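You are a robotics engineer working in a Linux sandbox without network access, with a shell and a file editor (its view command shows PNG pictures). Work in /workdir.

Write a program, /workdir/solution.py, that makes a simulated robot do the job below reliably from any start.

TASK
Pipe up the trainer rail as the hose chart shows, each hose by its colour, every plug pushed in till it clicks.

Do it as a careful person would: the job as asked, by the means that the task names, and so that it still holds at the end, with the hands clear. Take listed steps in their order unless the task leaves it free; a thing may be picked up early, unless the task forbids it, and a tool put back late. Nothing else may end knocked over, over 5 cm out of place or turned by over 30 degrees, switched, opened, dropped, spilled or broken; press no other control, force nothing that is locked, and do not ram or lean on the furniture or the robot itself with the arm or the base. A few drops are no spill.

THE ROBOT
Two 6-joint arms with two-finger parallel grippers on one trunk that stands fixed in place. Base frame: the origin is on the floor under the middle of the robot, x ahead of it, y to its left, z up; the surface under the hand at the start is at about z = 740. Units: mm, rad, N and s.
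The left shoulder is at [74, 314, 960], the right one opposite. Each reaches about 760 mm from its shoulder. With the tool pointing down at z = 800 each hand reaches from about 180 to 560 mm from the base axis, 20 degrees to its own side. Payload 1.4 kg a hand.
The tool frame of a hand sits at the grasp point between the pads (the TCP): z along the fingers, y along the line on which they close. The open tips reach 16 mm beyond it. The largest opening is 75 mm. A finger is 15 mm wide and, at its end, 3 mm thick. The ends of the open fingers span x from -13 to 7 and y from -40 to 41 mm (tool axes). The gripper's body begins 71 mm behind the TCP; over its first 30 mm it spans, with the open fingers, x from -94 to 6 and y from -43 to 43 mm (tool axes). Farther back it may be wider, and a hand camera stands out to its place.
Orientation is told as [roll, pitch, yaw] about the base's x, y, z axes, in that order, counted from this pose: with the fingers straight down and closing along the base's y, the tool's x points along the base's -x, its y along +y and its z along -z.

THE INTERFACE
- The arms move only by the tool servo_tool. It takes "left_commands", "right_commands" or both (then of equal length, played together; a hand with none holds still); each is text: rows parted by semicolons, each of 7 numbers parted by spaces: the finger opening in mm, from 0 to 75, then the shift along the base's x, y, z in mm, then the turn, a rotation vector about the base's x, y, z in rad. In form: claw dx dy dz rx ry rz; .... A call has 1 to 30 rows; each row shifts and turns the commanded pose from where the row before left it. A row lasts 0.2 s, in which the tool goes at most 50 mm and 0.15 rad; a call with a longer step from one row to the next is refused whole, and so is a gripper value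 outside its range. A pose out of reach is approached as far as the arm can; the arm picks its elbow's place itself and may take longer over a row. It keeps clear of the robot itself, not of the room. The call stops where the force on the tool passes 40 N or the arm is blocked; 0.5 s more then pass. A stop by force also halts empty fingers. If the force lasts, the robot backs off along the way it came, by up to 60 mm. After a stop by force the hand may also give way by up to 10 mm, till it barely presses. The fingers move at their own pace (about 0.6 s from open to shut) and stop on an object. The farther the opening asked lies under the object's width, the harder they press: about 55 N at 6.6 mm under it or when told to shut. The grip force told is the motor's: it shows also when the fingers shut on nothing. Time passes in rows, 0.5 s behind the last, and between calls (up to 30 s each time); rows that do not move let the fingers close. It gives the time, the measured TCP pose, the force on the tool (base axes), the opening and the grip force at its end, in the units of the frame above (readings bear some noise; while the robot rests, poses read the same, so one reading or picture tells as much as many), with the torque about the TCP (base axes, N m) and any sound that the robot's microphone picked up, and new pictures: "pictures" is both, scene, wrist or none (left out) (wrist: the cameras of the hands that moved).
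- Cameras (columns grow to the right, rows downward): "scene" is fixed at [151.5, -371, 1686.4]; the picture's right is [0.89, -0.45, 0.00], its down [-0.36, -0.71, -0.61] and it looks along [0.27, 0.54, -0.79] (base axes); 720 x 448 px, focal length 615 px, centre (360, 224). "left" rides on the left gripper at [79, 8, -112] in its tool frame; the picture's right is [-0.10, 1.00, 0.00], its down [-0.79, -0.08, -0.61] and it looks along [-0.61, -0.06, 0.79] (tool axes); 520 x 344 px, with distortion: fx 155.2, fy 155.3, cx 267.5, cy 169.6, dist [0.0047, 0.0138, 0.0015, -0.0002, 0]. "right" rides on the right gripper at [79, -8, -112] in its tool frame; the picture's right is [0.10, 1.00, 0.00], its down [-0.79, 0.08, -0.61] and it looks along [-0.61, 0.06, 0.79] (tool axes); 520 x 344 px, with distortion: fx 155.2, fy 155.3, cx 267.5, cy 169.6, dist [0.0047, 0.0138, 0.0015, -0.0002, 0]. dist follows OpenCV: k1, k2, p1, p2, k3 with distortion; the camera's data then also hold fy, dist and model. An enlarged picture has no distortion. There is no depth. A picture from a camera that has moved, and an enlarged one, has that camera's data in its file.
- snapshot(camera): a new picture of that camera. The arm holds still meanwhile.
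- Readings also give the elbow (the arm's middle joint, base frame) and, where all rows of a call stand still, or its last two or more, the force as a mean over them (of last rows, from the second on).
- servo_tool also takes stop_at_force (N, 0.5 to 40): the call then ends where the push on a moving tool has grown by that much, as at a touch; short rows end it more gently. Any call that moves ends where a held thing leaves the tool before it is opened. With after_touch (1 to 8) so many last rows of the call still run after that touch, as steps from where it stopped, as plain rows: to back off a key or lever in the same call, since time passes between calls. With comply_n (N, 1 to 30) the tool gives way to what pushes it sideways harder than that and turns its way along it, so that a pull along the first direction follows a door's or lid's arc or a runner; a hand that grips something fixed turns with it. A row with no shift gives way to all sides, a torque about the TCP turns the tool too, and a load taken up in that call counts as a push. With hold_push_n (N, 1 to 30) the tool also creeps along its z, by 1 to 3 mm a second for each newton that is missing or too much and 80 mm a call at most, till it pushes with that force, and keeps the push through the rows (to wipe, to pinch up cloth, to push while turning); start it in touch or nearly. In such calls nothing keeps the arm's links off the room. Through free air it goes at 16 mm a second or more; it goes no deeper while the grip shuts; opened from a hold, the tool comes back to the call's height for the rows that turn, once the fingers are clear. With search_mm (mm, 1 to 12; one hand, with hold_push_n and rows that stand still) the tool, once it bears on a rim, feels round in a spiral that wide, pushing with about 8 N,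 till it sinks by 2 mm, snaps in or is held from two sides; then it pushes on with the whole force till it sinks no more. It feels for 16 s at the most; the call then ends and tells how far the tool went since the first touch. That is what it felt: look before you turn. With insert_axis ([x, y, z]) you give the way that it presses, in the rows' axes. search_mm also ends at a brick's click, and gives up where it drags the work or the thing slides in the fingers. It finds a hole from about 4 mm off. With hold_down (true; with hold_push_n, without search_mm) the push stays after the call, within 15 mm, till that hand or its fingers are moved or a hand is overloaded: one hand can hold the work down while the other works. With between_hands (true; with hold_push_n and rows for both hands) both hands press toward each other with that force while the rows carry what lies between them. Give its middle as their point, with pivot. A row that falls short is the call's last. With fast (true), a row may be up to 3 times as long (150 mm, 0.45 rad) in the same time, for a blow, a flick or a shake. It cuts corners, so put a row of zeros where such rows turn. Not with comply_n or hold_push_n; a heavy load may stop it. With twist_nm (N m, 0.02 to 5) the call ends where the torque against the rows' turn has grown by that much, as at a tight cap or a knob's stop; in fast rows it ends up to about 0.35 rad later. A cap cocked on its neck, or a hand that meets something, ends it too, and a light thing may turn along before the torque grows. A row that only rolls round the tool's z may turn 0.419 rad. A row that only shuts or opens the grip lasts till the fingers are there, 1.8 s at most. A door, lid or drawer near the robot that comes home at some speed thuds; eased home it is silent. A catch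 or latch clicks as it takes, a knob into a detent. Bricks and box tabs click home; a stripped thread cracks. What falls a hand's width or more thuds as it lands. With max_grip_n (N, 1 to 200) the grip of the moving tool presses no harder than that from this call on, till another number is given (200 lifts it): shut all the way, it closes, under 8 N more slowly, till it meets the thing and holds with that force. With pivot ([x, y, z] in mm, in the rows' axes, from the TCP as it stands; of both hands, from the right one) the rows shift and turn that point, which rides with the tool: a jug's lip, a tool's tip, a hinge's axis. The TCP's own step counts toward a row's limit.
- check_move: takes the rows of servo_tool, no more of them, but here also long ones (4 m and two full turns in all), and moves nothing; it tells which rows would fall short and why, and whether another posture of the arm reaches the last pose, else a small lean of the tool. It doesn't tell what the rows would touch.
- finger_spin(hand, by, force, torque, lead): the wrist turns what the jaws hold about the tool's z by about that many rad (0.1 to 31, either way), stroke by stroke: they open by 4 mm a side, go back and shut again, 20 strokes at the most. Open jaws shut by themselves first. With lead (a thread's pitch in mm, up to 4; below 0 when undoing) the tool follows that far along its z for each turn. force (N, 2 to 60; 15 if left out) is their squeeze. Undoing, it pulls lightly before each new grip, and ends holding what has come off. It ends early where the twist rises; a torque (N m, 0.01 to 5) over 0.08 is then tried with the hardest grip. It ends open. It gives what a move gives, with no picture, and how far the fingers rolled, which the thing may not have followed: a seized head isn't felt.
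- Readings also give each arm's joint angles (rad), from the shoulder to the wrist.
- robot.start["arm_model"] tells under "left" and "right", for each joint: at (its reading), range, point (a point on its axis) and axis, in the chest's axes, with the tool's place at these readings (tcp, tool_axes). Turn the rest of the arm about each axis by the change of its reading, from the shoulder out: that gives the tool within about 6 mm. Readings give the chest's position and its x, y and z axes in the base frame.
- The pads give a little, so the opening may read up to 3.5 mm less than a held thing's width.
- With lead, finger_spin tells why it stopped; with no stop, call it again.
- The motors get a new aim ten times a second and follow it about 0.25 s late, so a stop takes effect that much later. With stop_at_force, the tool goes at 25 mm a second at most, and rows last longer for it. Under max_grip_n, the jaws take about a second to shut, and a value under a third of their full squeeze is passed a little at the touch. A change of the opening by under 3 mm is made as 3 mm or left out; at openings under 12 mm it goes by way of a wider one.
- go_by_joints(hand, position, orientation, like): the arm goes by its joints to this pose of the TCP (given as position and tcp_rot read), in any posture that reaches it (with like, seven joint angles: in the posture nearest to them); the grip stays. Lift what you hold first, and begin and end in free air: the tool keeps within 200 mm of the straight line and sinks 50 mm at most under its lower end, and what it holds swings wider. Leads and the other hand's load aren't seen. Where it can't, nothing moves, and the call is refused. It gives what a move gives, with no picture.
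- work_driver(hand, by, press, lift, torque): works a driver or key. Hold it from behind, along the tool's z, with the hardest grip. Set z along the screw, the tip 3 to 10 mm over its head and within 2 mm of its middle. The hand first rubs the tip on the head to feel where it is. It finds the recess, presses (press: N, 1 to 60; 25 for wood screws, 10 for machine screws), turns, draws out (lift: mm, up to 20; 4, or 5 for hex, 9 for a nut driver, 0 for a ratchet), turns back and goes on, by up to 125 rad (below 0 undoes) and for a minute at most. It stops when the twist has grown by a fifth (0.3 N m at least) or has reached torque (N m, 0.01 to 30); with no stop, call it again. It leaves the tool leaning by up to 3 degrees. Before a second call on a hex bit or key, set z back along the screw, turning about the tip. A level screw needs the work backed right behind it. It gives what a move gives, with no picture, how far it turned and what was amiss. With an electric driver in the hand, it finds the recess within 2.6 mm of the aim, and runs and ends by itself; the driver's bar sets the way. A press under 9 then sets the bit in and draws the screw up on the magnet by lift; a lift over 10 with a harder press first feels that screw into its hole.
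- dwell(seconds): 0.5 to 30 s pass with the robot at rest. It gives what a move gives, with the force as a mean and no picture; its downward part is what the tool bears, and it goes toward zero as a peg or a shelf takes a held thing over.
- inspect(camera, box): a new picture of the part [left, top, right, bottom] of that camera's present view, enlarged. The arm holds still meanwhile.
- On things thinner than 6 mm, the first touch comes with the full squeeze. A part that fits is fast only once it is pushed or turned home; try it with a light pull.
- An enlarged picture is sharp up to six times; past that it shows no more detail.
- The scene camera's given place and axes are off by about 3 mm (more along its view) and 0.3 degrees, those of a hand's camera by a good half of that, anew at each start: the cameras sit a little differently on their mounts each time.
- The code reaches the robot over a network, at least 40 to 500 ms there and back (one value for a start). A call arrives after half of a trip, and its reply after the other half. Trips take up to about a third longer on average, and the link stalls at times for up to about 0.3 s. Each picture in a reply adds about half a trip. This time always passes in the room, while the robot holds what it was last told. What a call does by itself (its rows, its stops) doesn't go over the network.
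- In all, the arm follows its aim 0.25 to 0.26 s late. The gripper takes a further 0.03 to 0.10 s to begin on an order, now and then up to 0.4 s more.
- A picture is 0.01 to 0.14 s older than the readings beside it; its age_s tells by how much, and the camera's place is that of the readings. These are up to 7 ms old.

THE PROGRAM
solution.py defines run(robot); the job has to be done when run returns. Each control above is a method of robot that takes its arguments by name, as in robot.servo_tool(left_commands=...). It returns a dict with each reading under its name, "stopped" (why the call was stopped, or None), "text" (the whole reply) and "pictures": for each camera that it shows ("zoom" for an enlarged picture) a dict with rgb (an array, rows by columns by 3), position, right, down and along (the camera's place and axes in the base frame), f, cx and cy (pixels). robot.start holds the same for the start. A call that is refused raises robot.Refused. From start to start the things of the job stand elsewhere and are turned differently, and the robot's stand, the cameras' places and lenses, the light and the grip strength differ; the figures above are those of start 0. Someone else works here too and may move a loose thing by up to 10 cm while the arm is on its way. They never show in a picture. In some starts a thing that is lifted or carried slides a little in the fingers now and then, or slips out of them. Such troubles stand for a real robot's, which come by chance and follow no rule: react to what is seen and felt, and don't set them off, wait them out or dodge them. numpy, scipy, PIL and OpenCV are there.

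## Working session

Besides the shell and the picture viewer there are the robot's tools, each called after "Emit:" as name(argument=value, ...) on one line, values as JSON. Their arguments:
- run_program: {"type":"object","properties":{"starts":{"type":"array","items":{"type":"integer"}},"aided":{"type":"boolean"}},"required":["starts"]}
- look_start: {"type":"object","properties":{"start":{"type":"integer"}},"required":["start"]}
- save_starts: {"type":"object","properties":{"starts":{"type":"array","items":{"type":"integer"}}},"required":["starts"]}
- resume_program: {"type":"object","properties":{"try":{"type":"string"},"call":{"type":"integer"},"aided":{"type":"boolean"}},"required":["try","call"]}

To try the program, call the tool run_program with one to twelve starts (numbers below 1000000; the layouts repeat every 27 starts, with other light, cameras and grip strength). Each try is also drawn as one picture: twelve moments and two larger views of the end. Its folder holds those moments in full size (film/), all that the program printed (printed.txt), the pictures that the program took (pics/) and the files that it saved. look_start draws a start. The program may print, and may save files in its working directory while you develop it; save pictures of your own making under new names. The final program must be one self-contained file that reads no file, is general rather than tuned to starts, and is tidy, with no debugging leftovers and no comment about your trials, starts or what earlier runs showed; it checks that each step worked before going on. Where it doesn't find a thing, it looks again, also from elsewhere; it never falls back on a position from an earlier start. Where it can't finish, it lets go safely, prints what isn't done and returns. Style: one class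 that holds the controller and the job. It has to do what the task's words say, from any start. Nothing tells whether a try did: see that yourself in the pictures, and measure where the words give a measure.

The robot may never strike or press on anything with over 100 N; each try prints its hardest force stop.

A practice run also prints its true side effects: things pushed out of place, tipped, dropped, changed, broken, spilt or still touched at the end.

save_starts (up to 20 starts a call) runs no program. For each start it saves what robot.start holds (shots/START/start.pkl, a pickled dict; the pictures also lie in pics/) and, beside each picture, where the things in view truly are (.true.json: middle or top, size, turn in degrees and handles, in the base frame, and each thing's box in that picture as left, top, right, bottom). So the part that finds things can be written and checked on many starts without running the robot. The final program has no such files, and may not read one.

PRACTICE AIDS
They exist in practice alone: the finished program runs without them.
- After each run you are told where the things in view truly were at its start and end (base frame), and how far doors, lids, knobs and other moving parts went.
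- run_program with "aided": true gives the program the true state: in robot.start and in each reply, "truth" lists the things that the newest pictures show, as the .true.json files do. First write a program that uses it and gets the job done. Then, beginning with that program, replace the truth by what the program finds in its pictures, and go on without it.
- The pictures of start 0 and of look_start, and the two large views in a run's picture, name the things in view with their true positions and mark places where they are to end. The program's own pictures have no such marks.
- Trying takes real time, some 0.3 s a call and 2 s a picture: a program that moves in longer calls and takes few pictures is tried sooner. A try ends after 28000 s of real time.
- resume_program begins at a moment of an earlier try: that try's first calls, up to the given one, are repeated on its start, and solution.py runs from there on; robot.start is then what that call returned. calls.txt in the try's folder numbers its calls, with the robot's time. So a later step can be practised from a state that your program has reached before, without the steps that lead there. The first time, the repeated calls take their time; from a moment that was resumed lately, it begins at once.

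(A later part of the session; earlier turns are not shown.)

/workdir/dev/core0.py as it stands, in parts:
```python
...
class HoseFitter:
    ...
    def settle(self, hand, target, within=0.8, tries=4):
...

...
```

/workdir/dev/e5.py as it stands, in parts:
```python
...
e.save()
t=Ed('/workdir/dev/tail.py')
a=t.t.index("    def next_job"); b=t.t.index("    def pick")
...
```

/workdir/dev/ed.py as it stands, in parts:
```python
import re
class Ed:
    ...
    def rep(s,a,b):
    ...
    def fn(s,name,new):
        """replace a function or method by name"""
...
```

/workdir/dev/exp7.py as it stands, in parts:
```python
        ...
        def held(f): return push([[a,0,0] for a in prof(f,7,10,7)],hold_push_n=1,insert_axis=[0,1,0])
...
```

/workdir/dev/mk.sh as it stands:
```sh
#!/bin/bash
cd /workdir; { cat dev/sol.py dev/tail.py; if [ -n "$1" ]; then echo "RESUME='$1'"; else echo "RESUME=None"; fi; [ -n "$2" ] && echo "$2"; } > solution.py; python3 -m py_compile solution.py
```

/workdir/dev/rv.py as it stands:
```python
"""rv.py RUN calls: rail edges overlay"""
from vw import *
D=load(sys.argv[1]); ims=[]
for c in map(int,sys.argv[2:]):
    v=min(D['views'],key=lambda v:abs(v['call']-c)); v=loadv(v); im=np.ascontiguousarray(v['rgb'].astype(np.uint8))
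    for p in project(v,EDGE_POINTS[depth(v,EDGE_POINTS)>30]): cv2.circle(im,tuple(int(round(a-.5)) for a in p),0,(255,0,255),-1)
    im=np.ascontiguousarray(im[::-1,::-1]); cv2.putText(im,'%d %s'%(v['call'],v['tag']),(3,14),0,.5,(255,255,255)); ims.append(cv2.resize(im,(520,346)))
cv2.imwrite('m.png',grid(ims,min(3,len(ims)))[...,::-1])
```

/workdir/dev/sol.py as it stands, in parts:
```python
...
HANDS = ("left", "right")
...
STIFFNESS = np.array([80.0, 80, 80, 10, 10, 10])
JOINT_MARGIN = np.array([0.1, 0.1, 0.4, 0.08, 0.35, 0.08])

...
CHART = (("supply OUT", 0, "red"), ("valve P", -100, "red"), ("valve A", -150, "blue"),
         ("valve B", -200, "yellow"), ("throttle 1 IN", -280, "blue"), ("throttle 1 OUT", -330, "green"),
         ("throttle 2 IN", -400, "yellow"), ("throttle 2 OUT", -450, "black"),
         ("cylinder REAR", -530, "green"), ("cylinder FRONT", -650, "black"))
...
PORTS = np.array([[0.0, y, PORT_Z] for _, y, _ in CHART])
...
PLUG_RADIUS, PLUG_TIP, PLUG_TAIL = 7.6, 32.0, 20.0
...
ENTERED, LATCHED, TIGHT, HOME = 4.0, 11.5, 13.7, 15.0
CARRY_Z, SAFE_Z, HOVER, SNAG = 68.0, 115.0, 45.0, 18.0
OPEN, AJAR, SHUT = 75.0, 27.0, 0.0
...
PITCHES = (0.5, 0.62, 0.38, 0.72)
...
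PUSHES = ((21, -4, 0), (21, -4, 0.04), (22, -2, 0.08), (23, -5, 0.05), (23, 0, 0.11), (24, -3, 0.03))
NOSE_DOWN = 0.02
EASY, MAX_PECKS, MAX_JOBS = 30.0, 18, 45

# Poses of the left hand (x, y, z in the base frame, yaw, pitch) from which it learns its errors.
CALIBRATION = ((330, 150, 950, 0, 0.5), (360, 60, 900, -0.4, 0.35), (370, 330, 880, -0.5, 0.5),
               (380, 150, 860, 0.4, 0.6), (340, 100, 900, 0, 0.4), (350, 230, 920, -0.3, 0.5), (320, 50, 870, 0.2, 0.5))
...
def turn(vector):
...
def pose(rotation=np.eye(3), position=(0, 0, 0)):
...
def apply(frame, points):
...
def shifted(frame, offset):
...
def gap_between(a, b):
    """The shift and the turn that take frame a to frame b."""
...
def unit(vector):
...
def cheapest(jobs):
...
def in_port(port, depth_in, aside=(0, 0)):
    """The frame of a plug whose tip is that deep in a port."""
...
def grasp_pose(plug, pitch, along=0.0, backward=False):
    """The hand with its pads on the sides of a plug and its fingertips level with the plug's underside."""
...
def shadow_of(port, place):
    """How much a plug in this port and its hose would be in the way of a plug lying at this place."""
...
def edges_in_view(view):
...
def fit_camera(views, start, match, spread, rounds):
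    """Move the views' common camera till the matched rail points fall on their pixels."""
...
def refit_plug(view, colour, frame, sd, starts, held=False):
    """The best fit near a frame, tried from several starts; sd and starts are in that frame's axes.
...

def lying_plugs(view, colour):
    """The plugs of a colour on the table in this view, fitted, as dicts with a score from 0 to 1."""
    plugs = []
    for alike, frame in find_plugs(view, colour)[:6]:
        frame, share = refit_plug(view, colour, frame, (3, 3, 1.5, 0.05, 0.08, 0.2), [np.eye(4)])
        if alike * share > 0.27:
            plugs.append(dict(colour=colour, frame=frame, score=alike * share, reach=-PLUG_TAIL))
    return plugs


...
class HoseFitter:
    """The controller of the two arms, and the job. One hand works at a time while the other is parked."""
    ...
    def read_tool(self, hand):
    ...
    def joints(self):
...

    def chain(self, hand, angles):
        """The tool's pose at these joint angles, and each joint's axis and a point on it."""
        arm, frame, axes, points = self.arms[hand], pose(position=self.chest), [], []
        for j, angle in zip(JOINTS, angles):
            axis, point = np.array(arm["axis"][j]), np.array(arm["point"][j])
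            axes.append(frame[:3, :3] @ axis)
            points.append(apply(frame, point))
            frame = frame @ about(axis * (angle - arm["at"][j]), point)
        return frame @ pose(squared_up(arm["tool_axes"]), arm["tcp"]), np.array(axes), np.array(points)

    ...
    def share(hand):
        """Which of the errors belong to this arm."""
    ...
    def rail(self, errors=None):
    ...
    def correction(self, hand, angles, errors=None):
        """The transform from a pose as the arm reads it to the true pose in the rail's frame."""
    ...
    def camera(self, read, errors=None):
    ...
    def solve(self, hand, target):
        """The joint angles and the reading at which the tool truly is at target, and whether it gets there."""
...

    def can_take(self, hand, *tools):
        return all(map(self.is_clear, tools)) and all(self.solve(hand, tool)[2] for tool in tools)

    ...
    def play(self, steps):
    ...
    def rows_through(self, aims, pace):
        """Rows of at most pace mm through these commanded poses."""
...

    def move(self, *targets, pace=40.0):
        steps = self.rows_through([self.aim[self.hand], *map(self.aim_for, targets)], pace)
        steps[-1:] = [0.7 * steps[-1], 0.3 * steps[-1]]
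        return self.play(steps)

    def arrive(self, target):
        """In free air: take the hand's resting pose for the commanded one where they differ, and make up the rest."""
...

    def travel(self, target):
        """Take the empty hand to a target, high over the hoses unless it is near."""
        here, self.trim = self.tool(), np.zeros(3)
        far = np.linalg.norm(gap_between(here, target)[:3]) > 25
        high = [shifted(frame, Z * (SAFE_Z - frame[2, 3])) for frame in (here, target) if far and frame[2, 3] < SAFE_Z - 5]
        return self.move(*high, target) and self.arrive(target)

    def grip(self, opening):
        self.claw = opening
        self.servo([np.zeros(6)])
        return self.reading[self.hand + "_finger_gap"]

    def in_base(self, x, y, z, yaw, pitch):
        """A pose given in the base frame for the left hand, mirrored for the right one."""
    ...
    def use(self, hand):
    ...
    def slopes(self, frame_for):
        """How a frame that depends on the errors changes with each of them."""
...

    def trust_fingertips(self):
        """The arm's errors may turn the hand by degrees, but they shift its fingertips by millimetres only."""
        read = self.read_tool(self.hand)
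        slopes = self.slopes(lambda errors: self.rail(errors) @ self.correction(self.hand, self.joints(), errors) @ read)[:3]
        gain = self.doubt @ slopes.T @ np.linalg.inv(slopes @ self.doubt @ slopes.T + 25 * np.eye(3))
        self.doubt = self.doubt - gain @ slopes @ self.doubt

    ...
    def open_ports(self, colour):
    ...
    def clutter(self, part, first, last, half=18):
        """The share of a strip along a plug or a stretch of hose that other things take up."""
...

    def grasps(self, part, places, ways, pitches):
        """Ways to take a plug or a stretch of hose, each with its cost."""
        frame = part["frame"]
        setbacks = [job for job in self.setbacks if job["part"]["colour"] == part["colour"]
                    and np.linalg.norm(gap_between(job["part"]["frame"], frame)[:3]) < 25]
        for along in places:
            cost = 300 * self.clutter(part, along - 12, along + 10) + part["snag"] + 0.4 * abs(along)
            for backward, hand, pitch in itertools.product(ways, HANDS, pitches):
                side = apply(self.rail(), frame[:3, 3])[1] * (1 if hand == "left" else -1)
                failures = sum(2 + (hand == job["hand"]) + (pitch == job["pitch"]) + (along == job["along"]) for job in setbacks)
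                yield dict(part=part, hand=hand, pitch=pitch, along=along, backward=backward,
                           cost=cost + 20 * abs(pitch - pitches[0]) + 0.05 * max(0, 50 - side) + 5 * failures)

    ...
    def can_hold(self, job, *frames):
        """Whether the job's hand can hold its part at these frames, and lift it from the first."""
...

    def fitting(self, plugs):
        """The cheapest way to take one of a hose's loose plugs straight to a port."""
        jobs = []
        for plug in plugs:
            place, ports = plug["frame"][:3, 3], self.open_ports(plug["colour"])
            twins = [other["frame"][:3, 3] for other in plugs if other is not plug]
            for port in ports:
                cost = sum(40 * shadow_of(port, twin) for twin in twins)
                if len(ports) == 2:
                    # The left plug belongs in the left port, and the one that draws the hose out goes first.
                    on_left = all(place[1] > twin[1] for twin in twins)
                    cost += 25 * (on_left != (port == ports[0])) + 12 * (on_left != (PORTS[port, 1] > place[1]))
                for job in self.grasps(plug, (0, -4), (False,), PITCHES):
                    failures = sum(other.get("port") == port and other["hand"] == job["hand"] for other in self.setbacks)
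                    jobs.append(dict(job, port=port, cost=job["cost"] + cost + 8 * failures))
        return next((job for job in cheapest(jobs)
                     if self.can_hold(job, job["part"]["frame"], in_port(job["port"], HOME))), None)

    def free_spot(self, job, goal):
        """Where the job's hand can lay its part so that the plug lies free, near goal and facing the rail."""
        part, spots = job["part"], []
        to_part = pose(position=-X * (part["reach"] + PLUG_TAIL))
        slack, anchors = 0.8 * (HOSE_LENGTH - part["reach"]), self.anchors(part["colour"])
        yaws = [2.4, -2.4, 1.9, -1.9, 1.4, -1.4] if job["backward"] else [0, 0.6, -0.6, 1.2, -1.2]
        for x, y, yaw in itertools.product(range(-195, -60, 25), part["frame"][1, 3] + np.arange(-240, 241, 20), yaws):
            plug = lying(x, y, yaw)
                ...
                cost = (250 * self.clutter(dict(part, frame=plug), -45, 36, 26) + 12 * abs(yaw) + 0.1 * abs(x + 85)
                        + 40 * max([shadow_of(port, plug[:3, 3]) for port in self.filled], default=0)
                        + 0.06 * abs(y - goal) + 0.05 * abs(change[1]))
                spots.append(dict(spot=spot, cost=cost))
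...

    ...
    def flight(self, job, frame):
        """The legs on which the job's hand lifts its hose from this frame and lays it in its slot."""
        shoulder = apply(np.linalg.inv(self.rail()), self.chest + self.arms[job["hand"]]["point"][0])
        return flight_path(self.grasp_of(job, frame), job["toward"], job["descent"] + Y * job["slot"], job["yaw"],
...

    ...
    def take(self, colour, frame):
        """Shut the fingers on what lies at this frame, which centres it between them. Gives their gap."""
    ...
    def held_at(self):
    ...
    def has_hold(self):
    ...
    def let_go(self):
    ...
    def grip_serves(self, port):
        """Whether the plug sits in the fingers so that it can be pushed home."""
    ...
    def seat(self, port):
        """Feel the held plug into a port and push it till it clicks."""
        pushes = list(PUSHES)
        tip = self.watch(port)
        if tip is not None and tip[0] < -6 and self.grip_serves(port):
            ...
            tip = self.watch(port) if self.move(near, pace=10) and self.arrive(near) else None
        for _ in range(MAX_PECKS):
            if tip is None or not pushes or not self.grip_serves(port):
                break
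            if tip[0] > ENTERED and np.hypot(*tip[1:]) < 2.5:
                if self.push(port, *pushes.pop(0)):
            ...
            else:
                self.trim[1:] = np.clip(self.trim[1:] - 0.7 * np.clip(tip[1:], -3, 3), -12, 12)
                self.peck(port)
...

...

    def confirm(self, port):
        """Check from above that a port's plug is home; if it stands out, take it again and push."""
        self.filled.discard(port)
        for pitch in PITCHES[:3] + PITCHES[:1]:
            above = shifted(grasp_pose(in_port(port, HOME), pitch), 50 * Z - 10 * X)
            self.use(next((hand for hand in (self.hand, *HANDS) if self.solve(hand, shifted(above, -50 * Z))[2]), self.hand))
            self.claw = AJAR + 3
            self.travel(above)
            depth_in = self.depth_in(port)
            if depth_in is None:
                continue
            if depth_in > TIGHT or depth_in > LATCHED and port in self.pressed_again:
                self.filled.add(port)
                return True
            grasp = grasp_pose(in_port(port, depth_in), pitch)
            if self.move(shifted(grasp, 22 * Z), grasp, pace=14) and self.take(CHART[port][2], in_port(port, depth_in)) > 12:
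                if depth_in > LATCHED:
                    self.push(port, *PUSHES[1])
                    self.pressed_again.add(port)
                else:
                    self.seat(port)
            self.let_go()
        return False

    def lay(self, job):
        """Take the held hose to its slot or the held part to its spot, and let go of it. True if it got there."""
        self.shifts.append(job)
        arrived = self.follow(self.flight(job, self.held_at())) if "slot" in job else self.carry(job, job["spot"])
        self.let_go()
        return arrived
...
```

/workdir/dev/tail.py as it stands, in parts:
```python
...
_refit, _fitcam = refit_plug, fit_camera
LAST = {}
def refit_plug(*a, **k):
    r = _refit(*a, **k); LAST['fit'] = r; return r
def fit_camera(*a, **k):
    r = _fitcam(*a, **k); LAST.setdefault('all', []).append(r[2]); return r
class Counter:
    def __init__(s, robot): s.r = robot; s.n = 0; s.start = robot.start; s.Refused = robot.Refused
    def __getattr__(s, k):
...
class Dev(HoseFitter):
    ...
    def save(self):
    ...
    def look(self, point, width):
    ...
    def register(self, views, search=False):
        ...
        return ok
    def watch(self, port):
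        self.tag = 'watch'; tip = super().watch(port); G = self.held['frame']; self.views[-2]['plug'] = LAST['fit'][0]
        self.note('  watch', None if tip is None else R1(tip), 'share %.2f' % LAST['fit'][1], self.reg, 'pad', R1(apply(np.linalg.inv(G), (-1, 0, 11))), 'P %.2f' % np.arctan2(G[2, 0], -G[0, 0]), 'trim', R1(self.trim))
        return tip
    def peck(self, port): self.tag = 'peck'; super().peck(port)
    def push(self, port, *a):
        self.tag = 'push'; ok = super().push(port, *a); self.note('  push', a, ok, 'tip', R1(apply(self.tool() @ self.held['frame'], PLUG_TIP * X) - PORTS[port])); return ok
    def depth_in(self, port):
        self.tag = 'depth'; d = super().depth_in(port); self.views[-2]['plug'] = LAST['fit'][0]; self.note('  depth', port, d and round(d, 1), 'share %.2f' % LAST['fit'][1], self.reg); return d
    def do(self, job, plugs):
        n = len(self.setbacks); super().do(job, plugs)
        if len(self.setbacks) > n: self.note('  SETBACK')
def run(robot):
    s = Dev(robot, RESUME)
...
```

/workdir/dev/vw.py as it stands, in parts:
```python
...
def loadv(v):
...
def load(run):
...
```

View /workdir/dev/m.png

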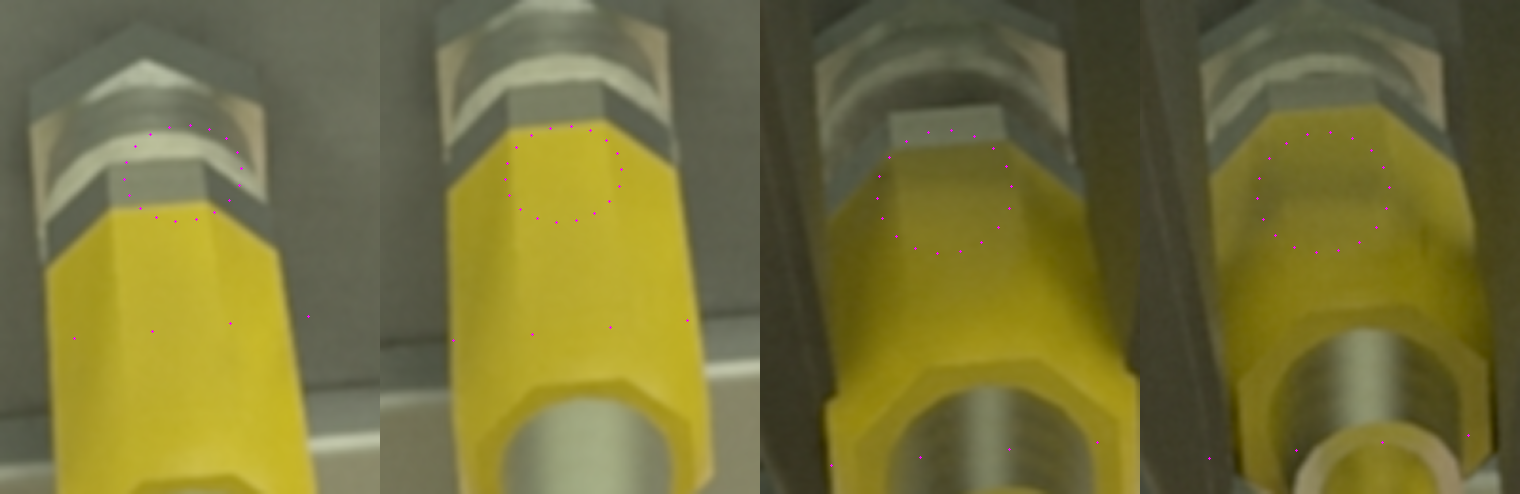

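```bash
cd /workdir/dev; cat > an9.py <<'E'
from vw import *
np.set_printoptions(suppress=True,precision=2,linewidth=200)
A=[]
for run in sorted(glob.glob('/workdir/runs/03*/views.pkl')+glob.glob('/workdir/runs/02[78]*/views.pkl')):
    D=pickle.load(open(run,'rb')); V=D['views']
    for a,b in zip(V,V[1:]):
        if b['call']==a['call']+1 and a['hand']==b['hand']:
            d=gap_between(a['read'],b['read']); e=np.linalg.norm(d[:3])+200*np.linalg.norm(d[3:]); A.append(e)
            if e>1.0: print(run.split('/')[-2],a['call'],a['tag'],d[:3],d[3:]*200)
print(len(A),np.percentile(A,[50,90,99]))
E
python3 an9.py | tail -30; sed -n 291,297p ../runs/030_start44/calls.txt; ls ../runs/030_start44/pics | sed -n 1,3p; cat ../runs/030_start44/pics/295*.json | head -40
```

```text
028_start44 178 pick [-0.4 -0.9 -0.1] [-0.15  0.22 -0.26]
028_start44 272 pick [-0.4 -0.7  0.1] [-0.03 -0.01 -0.32]
028_start47 28  [ 0.2 -0.6 -0.9] [ 0.2   0.35 -0.13]
028_start47 458 depth [0.8 0.7 4.2] [ 2.2  -1.65  0.  ]
030_start34 98 pick [ 0.1 -0.6 -0.8] [ 0.46 -0.43 -0.42]
030_start35 172 depth [-0.2 -0.8  0.1] [ 0.02  0.08 -0.17]
030_start35 337 watch [ 0.1  0.7 -0.3] [0.01 0.14 0.36]
030_start35 383 pick [0.2 0.8 0.1] [-0.03  0.02  0.42]
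030_start37 297 watch [-0.5  0.6  0.4] [0.54 0.24 0.72]
030_start38 148 watch [-0.3 -1.  -0.4] [ 0.11  0.16 -0.46]
030_start38 290 depth [-0.3  0.7 -0.1] [ 0.03 -0.05  0.41]
030_start38 481 depth [0.2 0.6 0.2] [-0.03 -0.02  0.44]
030_start39 176 pick [ 0.   1.2 -0.2] [-0.06 -0.    0.81]
030_start39 218 watch [ 0.3 -0.6  0. ] [ 0.01 -0.   -0.51]
030_start39 243 watch [ 0.5 -0.5 -0.2] [ 0.02 -0.03 -0.42]
030_start39 391 watch [ 0.7 -1.   0.3] [ 0.29  0.32 -0.34]
030_start40 141 pick [-0.7 -0.1 -0.6] [-0.07  0.2   0.05]
030_start40 210 watch [ 0.7 -0.7  0.2] [ 0.23 -0.08 -0.55]
030_start44 229 watch [-0.2  0.7  0.1] [-0.07 -0.03  0.34]
030_start44 305 watch [-0.6 -0.6 -0.3] [ 0.33 -0.43  0.01]
030_start44 308 watch [-0.8  1.1 -2.9] [1.63 1.79 0.  ]
030_start44 313 depth [ 1.2 -1.   4.4] [-1.39 -1.33 -0.08]
030_start44 327 depth [-0.2  0.1 -0.6] [0.23 0.36 0.01]
030_start44 331 depth [-0.9  0.1 -0.6] [ 0.17  0.39 -0.09]
030_start44 380 watch [0.4 0.8 0.4] [-0.14  0.53  0.23]
030_start44 438 watch [ 0.2  0.6 -0.2] [-0.06 -0.    0.35]
030_start44 470 watch [0.1 0.6 0. ] [0.04 0.08 0.38]
030_start44 533 depth [-0.5 -0.7  0. ] [ 0.04 -0.05 -0.47]
030_start44 543 depth [ 0.5  0.3 -0.7] [0.18 0.39 0.34]
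1289 [0.09 0.49 1.57]
291 378.0 s servo_tool
292 379.0 s servo_tool
293 380.6 s servo_tool
294 381.6 s servo_tool
295 381.7 s inspect
296 381.8 s inspect
297 383.7 s servo_tool
000_left.json
000_left.png
000_right.jsoncat: '../runs/030_start44/pics/295*.json': No such file or directory
```

```bash
cd /workdir/dev; python3 an9.py | grep " 295 "; python3 - <<'E'
from vw import *
np.set_printoptions(suppress=True,precision=2,linewidth=200)
D=load('030_start44'); V={v['call']:v for v in D['views']}
for c in (289,290,295,296): print(c,V[c]['read'][:3,3],V[c]['pose'][:3,3],V[c]['tool'][:3,3])
for c in (295,296):
    v=loadv(V[c]); p,i,m=fit_camera([v],v['pose'],match_edges,np.diag([5,5,5,.03,.03,.03])**2,(6,4,3,2,1.2,.8)); print(gap_between(v['pose'],p),(np.abs(m)<.6).sum(),len(m),edges_in_view(v).sum())
E
ls ../runs/030_start44/pics | head -20; python3 rv.py 030_start44 295 296
```

```text
289 [385.  -72.2 853.4] [-153.27 -396.51  110.43] [ -24.26 -402.86   52.45]
290 [385.  -72.1 853.3] [-153.27 -396.4   110.34] [ -24.26 -402.86   52.45]
295 [379.7 -69.7 903.3] [-156.93 -394.79  162.87] [ -31.52 -402.31   99.02]
296 [379.7 -69.7 903.1] [-156.94 -394.78  162.67] [ -31.52 -402.31   99.02]
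[ 2.2  -0.76 -2.47  0.02  0.   -0.02] 6 11 72
[-1.25  0.93 -1.82 -0.   -0.01 -0.  ] 177 178 216
000_left.json
000_left.png
000_right.json
000_right.png
000_scene.json
000_scene.png
006_zoom.json
006_zoom.png
007_zoom.json
007_zoom.png
009_zoom.json
009_zoom.png
010_zoom.json
010_zoom.png
013_zoom.json
013_zoom.png
014_zoom.json
014_zoom.png
016_zoom.json
016_zoom.png
```

View /workdir/dev/m.png

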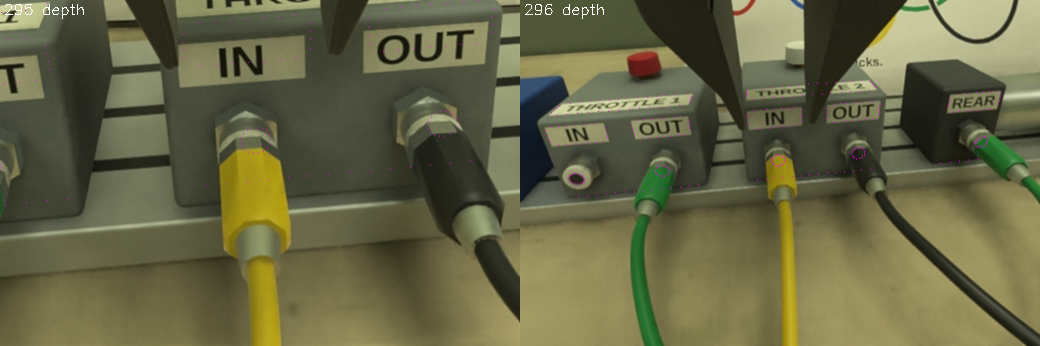

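```bash
cd /workdir/dev; cat > an7.py <<'E'
from vw import *
np.set_printoptions(suppress=True,precision=1,linewidth=200)
S=[]; tip=lambda F:apply(F,32*X)
for run in sorted(glob.glob('/workdir/runs/02[78]*/views.pkl')+glob.glob('/workdir/runs/03*/views.pkl')):
    D=pickle.load(open(run,'rb')); ys={h:[] for h in HANDS}
    for v in D['views']:
        if v['tag']!='watch' or 'plug' not in v: continue
        st=min(D['states'],key=lambda s:abs(s['calls']-v['call'])); own=st['errors'][HoseFitter.share(v['hand'])]
        tool=v['pose']@np.linalg.inv(st['mount'][v['hand']]@pose(turn(own[18:21]),own[15:18])); c=v['held']['colour']
        ys[v['hand']].append((c[:3],round((np.linalg.inv(tool)@v['plug'])[1,3],1)))
        if c!='black': continue
        v=loadv(v); exp=tool@v['held']['frame']; sd=(2.5, 1, 2.5, 0.02, 0.12, 0.03)
        p,s=refit_plug(v,c,exp,sd,[np.eye(4)],True)
        q,t=refit_plug(v,c,exp,sd,[pose(position=Y*a) for a in (0,-1.5,1.5)],True); S.append((s,t))
        if s<.4: print(run.split('/')[-2],v['call'],c,'%.2f %.2f'%(s,t),'exp->p',tip(p)-tip(exp),'exp->q',tip(q)-tip(exp))
    print(run.split('/')[-2],{h:(np.median([y for c,y in a]).round(1).item(),np.std([y for c,y in a]).round(1).item()) for h,a in ys.items() if a})
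print(np.percentile(S,[0,5,25,50],axis=0).T*100)
E
python3 an7.py
```

```text
027_start1 {'left': (-0.2, 0.2), 'right': (-0.3, 0.1)}
027_start26 {'left': (-0.7, 0.1), 'right': (-0.4, 0.2)}
027_start4 413 black 0.40 0.40 exp->p [ 0.1 -0.1  0.1] exp->q [-0.   0.2  0.2]
027_start4 422 black 0.38 0.38 exp->p [0.  0.1 0.1] exp->q [-0.1  0.5  0.1]
027_start4 425 black 0.30 0.30 exp->p [0.9 0.4 0.7] exp->q [0.9 0.4 0.7]
027_start4 {'left': (-0.4, 0.2), 'right': (0.6, 0.1)}
027_start6 181 black 0.37 0.42 exp->p [ 0.  -0.1  0.4] exp->q [-0.   0.3  0.4]
027_start6 184 black 0.32 0.36 exp->p [-0.2  1.2  0.1] exp->q [-0.2 -0.4  0.3]
027_start6 {'left': (-0.5, 0.2), 'right': (-0.4, 0.6)}
028_start29 {'left': (-0.9, 0.1), 'right': (-0.2, 0.0)}
028_start30 {'left': (-1.5, 0.1), 'right': (-0.7, 0.1)}
028_start34 {'right': (0.2, 0.1)}
028_start38 {}
028_start44 {}
028_start47 {'left': (1.5, 0.1), 'right': (0.1, 0.1)}
030_start34 {'left': (-0.4, 0.2), 'right': (0.0, 0.1)}
030_start35 {'left': (-0.4, 0.1), 'right': (-1.3, 0.2)}
030_start36 {'left': (-1.3, 0.1), 'right': (0.3, 0.1)}
030_start37 405 black 0.29 0.55 exp->p [-0.2  0.4 -0.9] exp->q [-0.2 -2.5 -0.5]
030_start37 448 black 0.25 0.45 exp->p [0.3 0.  0.5] exp->q [ 0.4 -2.5  0.6]
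030_start37 505 black 0.32 0.61 exp->p [-0.4 -3.7 -1.6] exp->q [-0.4 -2.6 -0.8]
030_start37 530 black 0.27 0.53 exp->p [-0.2  0.4 -0. ] exp->q [-0.1 -2.4 -0.3]
030_start37 554 black 0.25 0.61 exp->p [-0.1 -0.  -0.4] exp->q [-0.1 -2.4 -0.2]
030_start37 557 black 0.35 0.35 exp->p [0.  0.1 0.5] exp->q [ 0.3  0.4 -2.5]
030_start37 {'left': (1.3, 0.1), 'right': (-2.0, 0.7)}
030_start38 145 black 0.39 0.47 exp->p [-0.1 -0.1 -0.1] exp->q [-0.1 -0.3 -0. ]
030_start38 {'left': (0.1, 0.3), 'right': (0.3, 0.1)}
030_start39 {'left': (1.3, 0.2), 'right': (0.2, 0.1)}
030_start40 {'left': (0.4, 0.1), 'right': (1.8, 0.3)}
030_start44 {'left': (2.1, 0.3), 'right': (-0.8, 0.0)}
[[24.5 32.9 47.1 52.9]
 [29.5 41.5 48.2 54.9]]
```

```bash
cd /workdir/dev; python3 - <<'E'
from ed import *
e=Ed()
e.rep('JOINT_MARGIN = np.array([0.1, 0.1, 0.4,','JOINT_MARGIN = np.array([0.1, 0.1, 0.55,')
e.fn('move','''    def move(self, *targets, pace=40.0):
        """Take the tool through these true poses, ease in at the last and let the soft arm settle."""
        *steps, last = self.rows_through([self.aim[self.hand], *map(self.aim_for, targets)], pace)
        return self.play(steps + [share * last for share in (0.7, 0.3, 0, 0)])
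''')
e.fn('travel','''    def travel(self, target):
        """Take the empty hand to a target, high over the hoses unless it is near. A stretched arm is drawn in first."""
        for _ in range(3):
            here, self.trim = self.tool(), np.zeros(3)
            far = np.linalg.norm(gap_between(here, target)[:3]) > 25
            low = [frame for frame in (here, target) if far and frame[2, 3] < SAFE_Z - 5]
            if self.move(*[shifted(frame, Z * (SAFE_Z - frame[2, 3])) for frame in low], target) and self.arrive(target):
                return True
            if "out of reach" not in self.reading["text"]:
                break
            self.play([np.r_[20 * unit(self.shoulder(self.hand) - self.read_tool(self.hand)[:3, 3]), 0, 0, 0]] * 2)
        return False
''')
e.rep('''    def chain(self''','''    def shoulder(self, hand):
        return self.chest + self.arms[hand]["point"][0]

    def chain(self''')
e.rep('self.chest + self.arms[job["hand"]]["point"][0])','self.shoulder(job["hand"]))')
e.rep('''    def can_take(self''','''    def strain(self, hand, port, pitch):
        """The cost of pushing a plug into a port with a nearly straight elbow."""
        angles, _, reached = self.solve(hand, grasp_pose(in_port(port, HOME), pitch))
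        return 90 * max(0, 1.2 - angles[2]) if reached else 1000

    def can_take(self''')
e.fn('fitting','''    def fitting(self, plugs):
        """The cheapest way to take one of a hose's loose plugs straight to a port."""
        jobs = []
        for plug in plugs:
            place, ports = plug["frame"][:3, 3], self.open_ports(plug["colour"])
            twins = [other["frame"][:3, 3] for other in plugs if other is not plug]
            for port in ports:
                cost = sum(40 * shadow_of(port, twin) for twin in twins)
                if len(ports) == 2:
                    # The left plug belongs in the left port, and the one that draws the hose out goes first.
                    on_left = all(place[1] > twin[1] for twin in twins)
                    cost += 25 * (on_left != (port == ports[0])) + 12 * (on_left != (PORTS[port, 1] > place[1]))
                for job in self.grasps(plug, (0, -4), (False,), PITCHES):
                    failures = sum(other.get("port") == port and other["hand"] == job["hand"] for other in self.setbacks)
                    strain = self.strain(job["hand"], port, job["pitch"])
                    jobs.append(dict(job, port=port, cost=job["cost"] + cost + strain + 8 * failures))
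        return next((job for job in cheapest(jobs)
                     if self.can_hold(job, job["part"]["frame"], in_port(job["port"], HOME))), None)
''')
e.rep('''            cost = 300 * self.clutter(part, along - 12, along + 10) + part["snag"] + 0.4 * abs(along)
''','''            cost = (300 * self.clutter(part, along - 12, along + 10) + 55 * self.shadow(frame) + part["snag"]
                    + 0.4 * abs(along))
''')
e.rep('''    def grasps(self''','''    def shadow(self, frame):
        """How much the fitted plugs and their hoses are in the way of a hand at this place."""
        return max([shadow_of(port, frame[:3, 3]) for port in self.filled], default=0)

    def grasps(self''')
e.rep('''                        + 40 * max([shadow_of(port, plug[:3, 3]) for port in self.filled], default=0)
                        + 0.06''','''                        + 55 * self.shadow(plug) + 0.06''')
e.fn('trust_fingertips','''    def update(self, slopes, miss, sd):
        """A Kalman step for readings that miss by that much and change with the errors by these slopes."""
        gain = self.doubt @ slopes.T @ np.linalg.inv(slopes @ self.doubt @ slopes.T + sd ** 2 * np.eye(len(miss)))
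        self.errors, self.doubt = self.errors + gain @ miss, self.doubt - gain @ slopes @ self.doubt

    def trust_fingertips(self):
        """The arm's errors may turn the hand by degrees, but they shift its fingertips by millimetres only."""
        self.update(self.slopes(lambda errors: self.rail(errors) @ self.tool(errors))[:3], np.zeros(3), 5)

    def trust_grip(self, view, plug):
        """A held plug lies midway between the fingers, which tells where the camera sits on the hand."""
        def in_tool(errors):
            return np.linalg.inv(self.tool(errors)) @ self.camera(view["read"], errors) @ np.linalg.inv(view["pose"]) @ plug

        self.update(self.slopes(in_tool)[1:2], -in_tool(self.errors)[1:2, 3], 0.5)
''')
e.fn('tool','''    def tool(self, errors=None):
        return self.correction(self.hand, self.joints(), errors) @ self.read_tool(self.hand)
''')
e.fn('watch','''    def watch(self, port):
        """Look at the held plug before its port. Gives its tip's place from the port's mouth, or None if it isn't seen."""
        views = [self.look(PORTS[port] - 15 * X, width) for width in (110, 330)]
        self.register(views)
        plug, share = find_held_plug(views[0], self.held["colour"], self.held_at())
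        if share < 0.25 or not self.has_hold():
            return None
        tip = apply(plug, PLUG_TIP * X) - PORTS[port]
        if share > 0.5 and tip[0] < -10:
            self.trust_grip(views[0], plug)
        self.held["frame"] = np.linalg.inv(self.tool()) @ plug
        return tip
''')
e.rep('''def lying_plugs(''','''def find_held_plug(view, colour, expected):
    """A plug between the fingers, and the share of its border that fits. It counts as slipped only on clear evidence."""
    sd = (2.5, 1, 2.5, 0.02, 0.12, 0.03)
    fit = refit_plug(view, colour, expected, sd, [pose(position=Y * aside) for aside in (0, -1.5, 1.5)], held=True)
    if fit[1] > 0.6:
        return fit
    starts = [pose(turn(Y * tilt), (0.45 * up, 0, 0.9 * up)) for up in (0, -3, 3) for tilt in (0, -0.2, 0.2)]
    slipped = refit_plug(view, colour, expected, sd, starts[1:], held=True)
    return slipped if slipped[1] > fit[1] + 0.1 else fit


def lying_plugs(''')
e.rep('''        pushes = list(PUSHES)
''','''        pushes, offsets = list(PUSHES), list(PECKS)
''')
e.rep('''        for _ in range(MAX_PECKS):
            if tip is None or not pushes or not self.grip_serves(port):
                break
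            if tip[0]''','''        while tip is not None and pushes and offsets and self.grip_serves(port):
            if tip[0]''')
e.rep('0.7 * np.clip(tip[1:], -3, 3), -12, 12)','0.7 * np.clip(tip[1:] - offsets.pop(0), -3, 3), -12, 12)')
e.rep('''NOSE_DOWN = 0.02
EASY, MAX_PECKS, MAX_JOBS = 30.0, 18, 45''','''NOSE_DOWN = 0.02

# Where the tip is aimed in turn till it finds the hole: aside and up from the port's middle.
PECKS = ((0, 0),) * 5 + ((0, 2), (0, -2), (2, 0), (-2, 0), (0, 4), (0, 0), (0, -4), (0, 0))
EASY, MAX_JOBS = 30.0, 45''')
e.fn('confirm','''    def confirm(self, port):
        """Check from above that a port's plug is home; if it stands out, take it again and push."""
        self.filled.discard(port)
        for pitch in PITCHES[:3] + PITCHES[:1]:
            self.use(min(HANDS, key=lambda hand: self.strain(hand, port, pitch) + 15 * (hand != self.hand)))
            self.claw = AJAR + 3
            self.travel(shifted(grasp_pose(in_port(port, HOME), pitch), 50 * Z - 10 * X))
            depth_in = self.depth_in(port)
            if depth_in is not None and depth_in < TIGHT:
                depth_in = self.depth_in(port)
            if depth_in is None:
                continue
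            if depth_in > TIGHT or depth_in > LATCHED and port in self.pressed_again:
                self.filled.add(port)
                return True
            self.press_again(port, depth_in, pitch)
        return False

    def press_again(self, port, depth_in, pitch):
        """Take a plug that stands out of its port and push it home."""
        grasp = grasp_pose(in_port(port, depth_in), pitch)
        if self.move(shifted(grasp, 22 * Z), grasp, pace=14) and self.take(CHART[port][2], in_port(port, depth_in)) > 12:
            if depth_in > LATCHED:
                self.push(port, *PUSHES[1])
                self.pressed_again.add(port)
            else:
                self.seat(port)
        self.let_go()
''')
e.save()
t=Ed('/workdir/dev/tail.py')
t.rep('''def refit_plug(*a, **k):
    r = _refit(*a, **k); LAST['fit'] = r; return r
''','''def refit_plug(*a, **k):
    r = _refit(*a, **k); LAST['fit'] = r; return r
_held = find_held_plug
def find_held_plug(*a):
    r = _held(*a); LAST['fit'] = r; return r
''')
t.save()
E
cat > x2.py <<'E'
TIGHT = 17
MAX_JOBS = 24
E
./mk.sh "" "$(cat x2.py)"; python3 off.py 030_start44:18 030_start35:0 030_start37:0
```

```text
030_start44 18 {'red': ((80, 199), set()), 'blue': ((-55, 50), set()), 'yellow': ((-238, -91), set())}
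    ('yellow', '(-145 -238 a-27)', -20.0, 'left', 0.72, False, 6, None, None, False, 5) 0.4 0.3
030_start35 0 {'red': ((-488, -329), set()), 'blue': ((-11, 136), set()), 'yellow': ((-311, -190), set()), 'green': ((-835, -689), set()), 'black': ((-606, -454), set())}
    ('blue', '(-201 100 a65)', 160.0, 'left', 0.15, False, None, -100, 1.5707963267948966, False, 2) 0.6 0.1
030_start37 0 {'red': ((-516, -377), {'black'}), 'blue': ((6, 159), set()), 'yellow': ((-317, -185), set()), 'green': ((-719, -585), set()), 'black': ((-538, -406), set())}
    ('black', '(-225 -420 a33)', 135.0, 'right', 0.15, False, None, -790.0, 1.5707963267948966, False, 14) 0.6 0.2
```

Emit:
run_program(starts=[41,43])

```text
start 41: the program ran to its end; ended at 879 s after 640 calls; force stops 0; side effects: none; picture: runs/031_start41/film.png
truly, at the start (base frame, mm): red hose middle [340.0, 155.0, 746.0]; red hose plug middle [431.0, 219.0, 748.0], turned -86.0 degrees; red hose plug middle [438.0, 103.0, 748.0], turned -86.0 degrees; blue hose middle [228.0, 352.0, 741.0]; blue hose plug middle [314.0, 423.0, 748.0], turned -82.0 degrees; blue hose plug middle [330.0, 308.0, 748.0], turned -82.0 degrees; yellow hose middle [361.0, 218.0, 744.0]; yellow hose plug middle [464.0, 261.0, 748.0], turned -99.0 degrees; yellow hose plug middle [446.0, 146.0, 748.0], turned -99.0 degrees; green hose middle [320.0, -355.0, 744.0]; green hose plug middle [383.0, -263.0, 748.0], turned -66.0 degrees; green hose plug middle [430.0, -369.0, 748.0], turned -66.0 degrees; black hose middle [293.0, -12.0, 744.0]; black hose plug middle [378.0, 60.0, 748.0], turned -81.0 degrees; black hose plug middle [396.0, -54.0, 748.0], turned -81.0 degrees
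truly, at the end (base frame, mm): red hose middle [387.0, 330.0, 767.0]; red hose plug middle [481.0, 380.0, 782.0], turned -90.0 degrees; red hose plug middle [481.0, 280.0, 782.0], turned -90.0 degrees; blue hose middle [388.0, 164.0, 769.0]; blue hose plug middle [481.0, 230.0, 782.0], turned -90.0 degrees; blue hose plug middle [481.0, 100.0, 782.0], turned -90.0 degrees; yellow hose middle [397.0, 79.0, 769.0]; yellow hose plug middle [481.0, 180.0, 782.0], turned -90.0 degrees; yellow hose plug middle [481.0, -20.0, 782.0], turned -90.0 degrees; green hose middle [397.0, -50.0, 770.0]; green hose plug middle [481.0, -150.0, 782.0], turned 90.0 degrees; green hose plug middle [481.0, 50.0, 782.0], turned 90.0 degrees; black hose middle [397.0, -170.0, 767.0]; black hose plug middle [481.0, -70.0, 782.0], turned -90.0 degrees; black hose plug middle [481.0, -270.0, 782.0], turned -90.0 degrees
[640 879s] filled 10 setbacks 0 shifts 4 sounds snapsnapsnapsnapsnapsnapsnapsnapsnapsnap cpu 39

start 43: the program ran to its end; ended at 893 s after 671 calls; force stops 0; side effects: none; picture: runs/031_start43/film.png
truly, at the start (base frame, mm): red hose middle [332.0, 47.0, 746.0]; red hose plug middle [418.0, 115.0, 748.0], turned -83.0 degrees; red hose plug middle [436.0, 0.0, 748.0], turned -85.0 degrees; blue hose middle [332.0, 303.0, 744.0]; blue hose plug middle [429.0, 357.0, 748.0], turned -92.0 degrees; blue hose plug middle [425.0, 242.0, 748.0], turned -92.0 degrees; yellow hose middle [275.0, 93.0, 744.0]; yellow hose plug middle [360.0, 165.0, 748.0], turned -81.0 degrees; yellow hose plug middle [378.0, 51.0, 748.0], turned -81.0 degrees; green hose middle [367.0, -358.0, 744.0]; green hose plug middle [454.0, -287.0, 748.0], turned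 -82.0 degrees; green hose plug middle [469.0, -402.0, 748.0], turned -82.0 degrees; black hose middle [256.0, -90.0, 744.0]; black hose plug middle [356.0, -40.0, 748.0], turned -95.0 degrees; black hose plug middle [346.0, -156.0, 748.0], turned -95.0 degrees
truly, at the end (base frame, mm): red hose middle [386.0, 329.0, 775.0]; red hose plug middle [481.0, 280.0, 782.0], turned 90.0 degrees; red hose plug middle [481.0, 380.0, 782.0], turned 90.0 degrees; blue hose middle [388.0, 164.0, 766.0]; blue hose plug middle [481.0, 230.0, 782.0], turned -89.0 degrees; blue hose plug middle [481.0, 100.0, 782.0], turned -90.0 degrees; yellow hose middle [398.0, 80.0, 766.0]; yellow hose plug middle [481.0, 180.0, 782.0], turned -90.0 degrees; yellow hose plug middle [481.0, -20.0, 782.0], turned -90.0 degrees; green hose middle [397.0, -50.0, 769.0]; green hose plug middle [481.0, 50.0, 782.0], turned -90.0 degrees; green hose plug middle [481.0, -150.0, 782.0], turned -90.0 degrees; black hose middle [396.0, -170.0, 775.0]; black hose plug middle [481.0, -270.0, 781.0], turned 90.0 degrees; black hose plug middle [481.0, -70.0, 782.0], turned 90.0 degrees
[671 893s] filled 10 setbacks 1 shifts 3 sounds snapsnapsnapsnapsnapsnapsnapsnapsnapsnap cpu 40
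```

```bash
cd /workdir; python3 dev/sb.py 10 031; for f in runs/031*/log.txt; do echo $f $(grep " depth [0-9]" $f | awk '{print $4":"$5}' | tr '\n' ' '); grep -c "pop" $f; grep "push (21, -4, 0.04)" $f | awk '{print $(NF-2),$(NF-1),$NF}' | tr '\n' ' '; done; grep -h "servo" runs/031*/log.txt | grep -v "heard: snap" | cut -c1-110 | awk '{print $4}' | sort | uniq -c
```

```text
== 031_start41
== 031_start43
[339]JOB red (-90 98 7 a49) left P 0.5 along 0  -> 0 cost 0 cpu 0.1
  [344]pick True reg 36/36 d0.6 gap 14.3 tool (-97 97 19 a-132) pad [0.7 0.0 1.2]
  [349]watch [-19.0 3.0 -0.3] share 0.98 reg 142/145 d0.8 pad [0.6 0.1 1.0] P 0.49 trim [0.0 0.0 0.0]
  [352]watch [-9.4 1.2 -0.4] share 0.98 reg 130/138 d0.3 pad [0.7 0.1 1.1] P 0.49 trim [0.0 0.0 0.0]
  [355]watch [3.0 -0.1 0.2] share 0.98 reg 106/109 d0.4 pad [0.6 0.8 1.0] P 0.49 trim [0.0 -0.9 0.3]
  [358]watch [2.9 -0.1 0.4] share 0.94 reg 114/117 d0.3 pad [0.5 0.9 1.1] P 0.49 trim [0.0 -0.8 0.1]
  ...
  [382]watch [3.2 -0.1 0.3] share 0.98 reg 111/114 d0.4 pad [0.4 0.4 1.1] P 0.49 trim [0.0 -2.1 4.4]
  [385]watch [2.1 -0.3 0.7] share 0.98 reg 107/110 d0.1 pad [0.4 0.6 1.2] P 0.49 trim [0.0 -2.1 4.2]
  [388]watch [3.6 -0.1 0.2] share 0.96 reg 110/111 d0.1 pad [0.1 0.2 0.8] P 0.49 trim [0.0 -1.9 2.1]
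  [391]watch [3.7 -0.1 0.3] share 0.98 reg 106/108 d0.2 pad [0.3 0.7 0.9] P 0.49 trim [0.0 -1.8 1.9]
runs/031_start41/log.txt 9:15.1 9:15.0 9:14.4 9:14.4 7:15.4 7:15.3 7:14.7 7:14.6 8:14.8 8:15.1 8:13.9 8:14.3 5:14.5 5:14.6 5:14.3 5:14.3 6:14.7 6:14.7 6:14.3 6:14.5 3:15.0 3:15.0 3:14.0 3:14.0 4:14.8 4:15.0 4:14.5 4:14.5 2:15.1 2:15.2 2:15.4 2:15.6 1:15.1 1:15.1 1:15.7 1:15.7 0:14.8 0:14.7 0:15.0 0:15.1 0:15.4 0:15.4 1:15.4 1:15.5 2:15.5 2:15.6 3:14.1 3:14.2 4:14.6 4:14.6 5:14.6 5:14.6 6:14.6 6:14.6 7:14.9 7:14.9 8:14.7 8:14.7 9:14.7 9:14.7
0
[15.2, 0.5, -0.6] [15.0, 1.1, 0.5] [14.5, 0.7, -0.9] [13.4, 0.0, 0.1] [12.9, -0.2, -0.1] [14.6, -0.2, -0.2] [14.4, -0.6, 0.1] [15.2, 1.5, -0.8] [15.0, 0.7, -0.8] [14.8, -1.0, -0.4] runs/031_start43/log.txt 3:15.2 3:15.2 3:14.8 3:14.6 6:15.1 6:15.1 6:14.9 6:14.8 4:15.3 4:15.3 4:15.1 4:15.0 2:15.3 2:15.2 2:14.8 2:14.8 1:14.8 1:14.8 1:15.8 1:15.7 0:15.1 0:15.1 0:15.4 0:15.5 5:14.9 5:15.0 5:14.8 5:14.9 8:14.9 8:14.9 8:14.8 8:14.9 7:15.1 7:15.1 7:14.7 7:14.8 9:15.2 9:15.2 9:14.4 9:14.3 9:14.4 9:14.5 8:14.9 8:14.9 7:15.0 7:15.1 6:15.1 6:15.0 5:14.9 5:15.0 4:14.9 4:14.9 3:14.9 3:14.9 2:14.8 2:14.9 1:15.2 1:15.2 0:15.8 0:15.8
0
[14.9, -0.9, 0.6] [13.6, -0.7, -0.2] [14.6, -0.2, 0.1] [15.1, 0.3, 0.1] [14.9, -0.6, -0.7] [15.0, -1.0, -0.3] [14.5, -0.1, 0.2] [14.3, 0.7, 0.2] [14.2, 1.1, -0.3] [15.0, -0.4, 0.1]       1 carry
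      1 peck
     18 push
```

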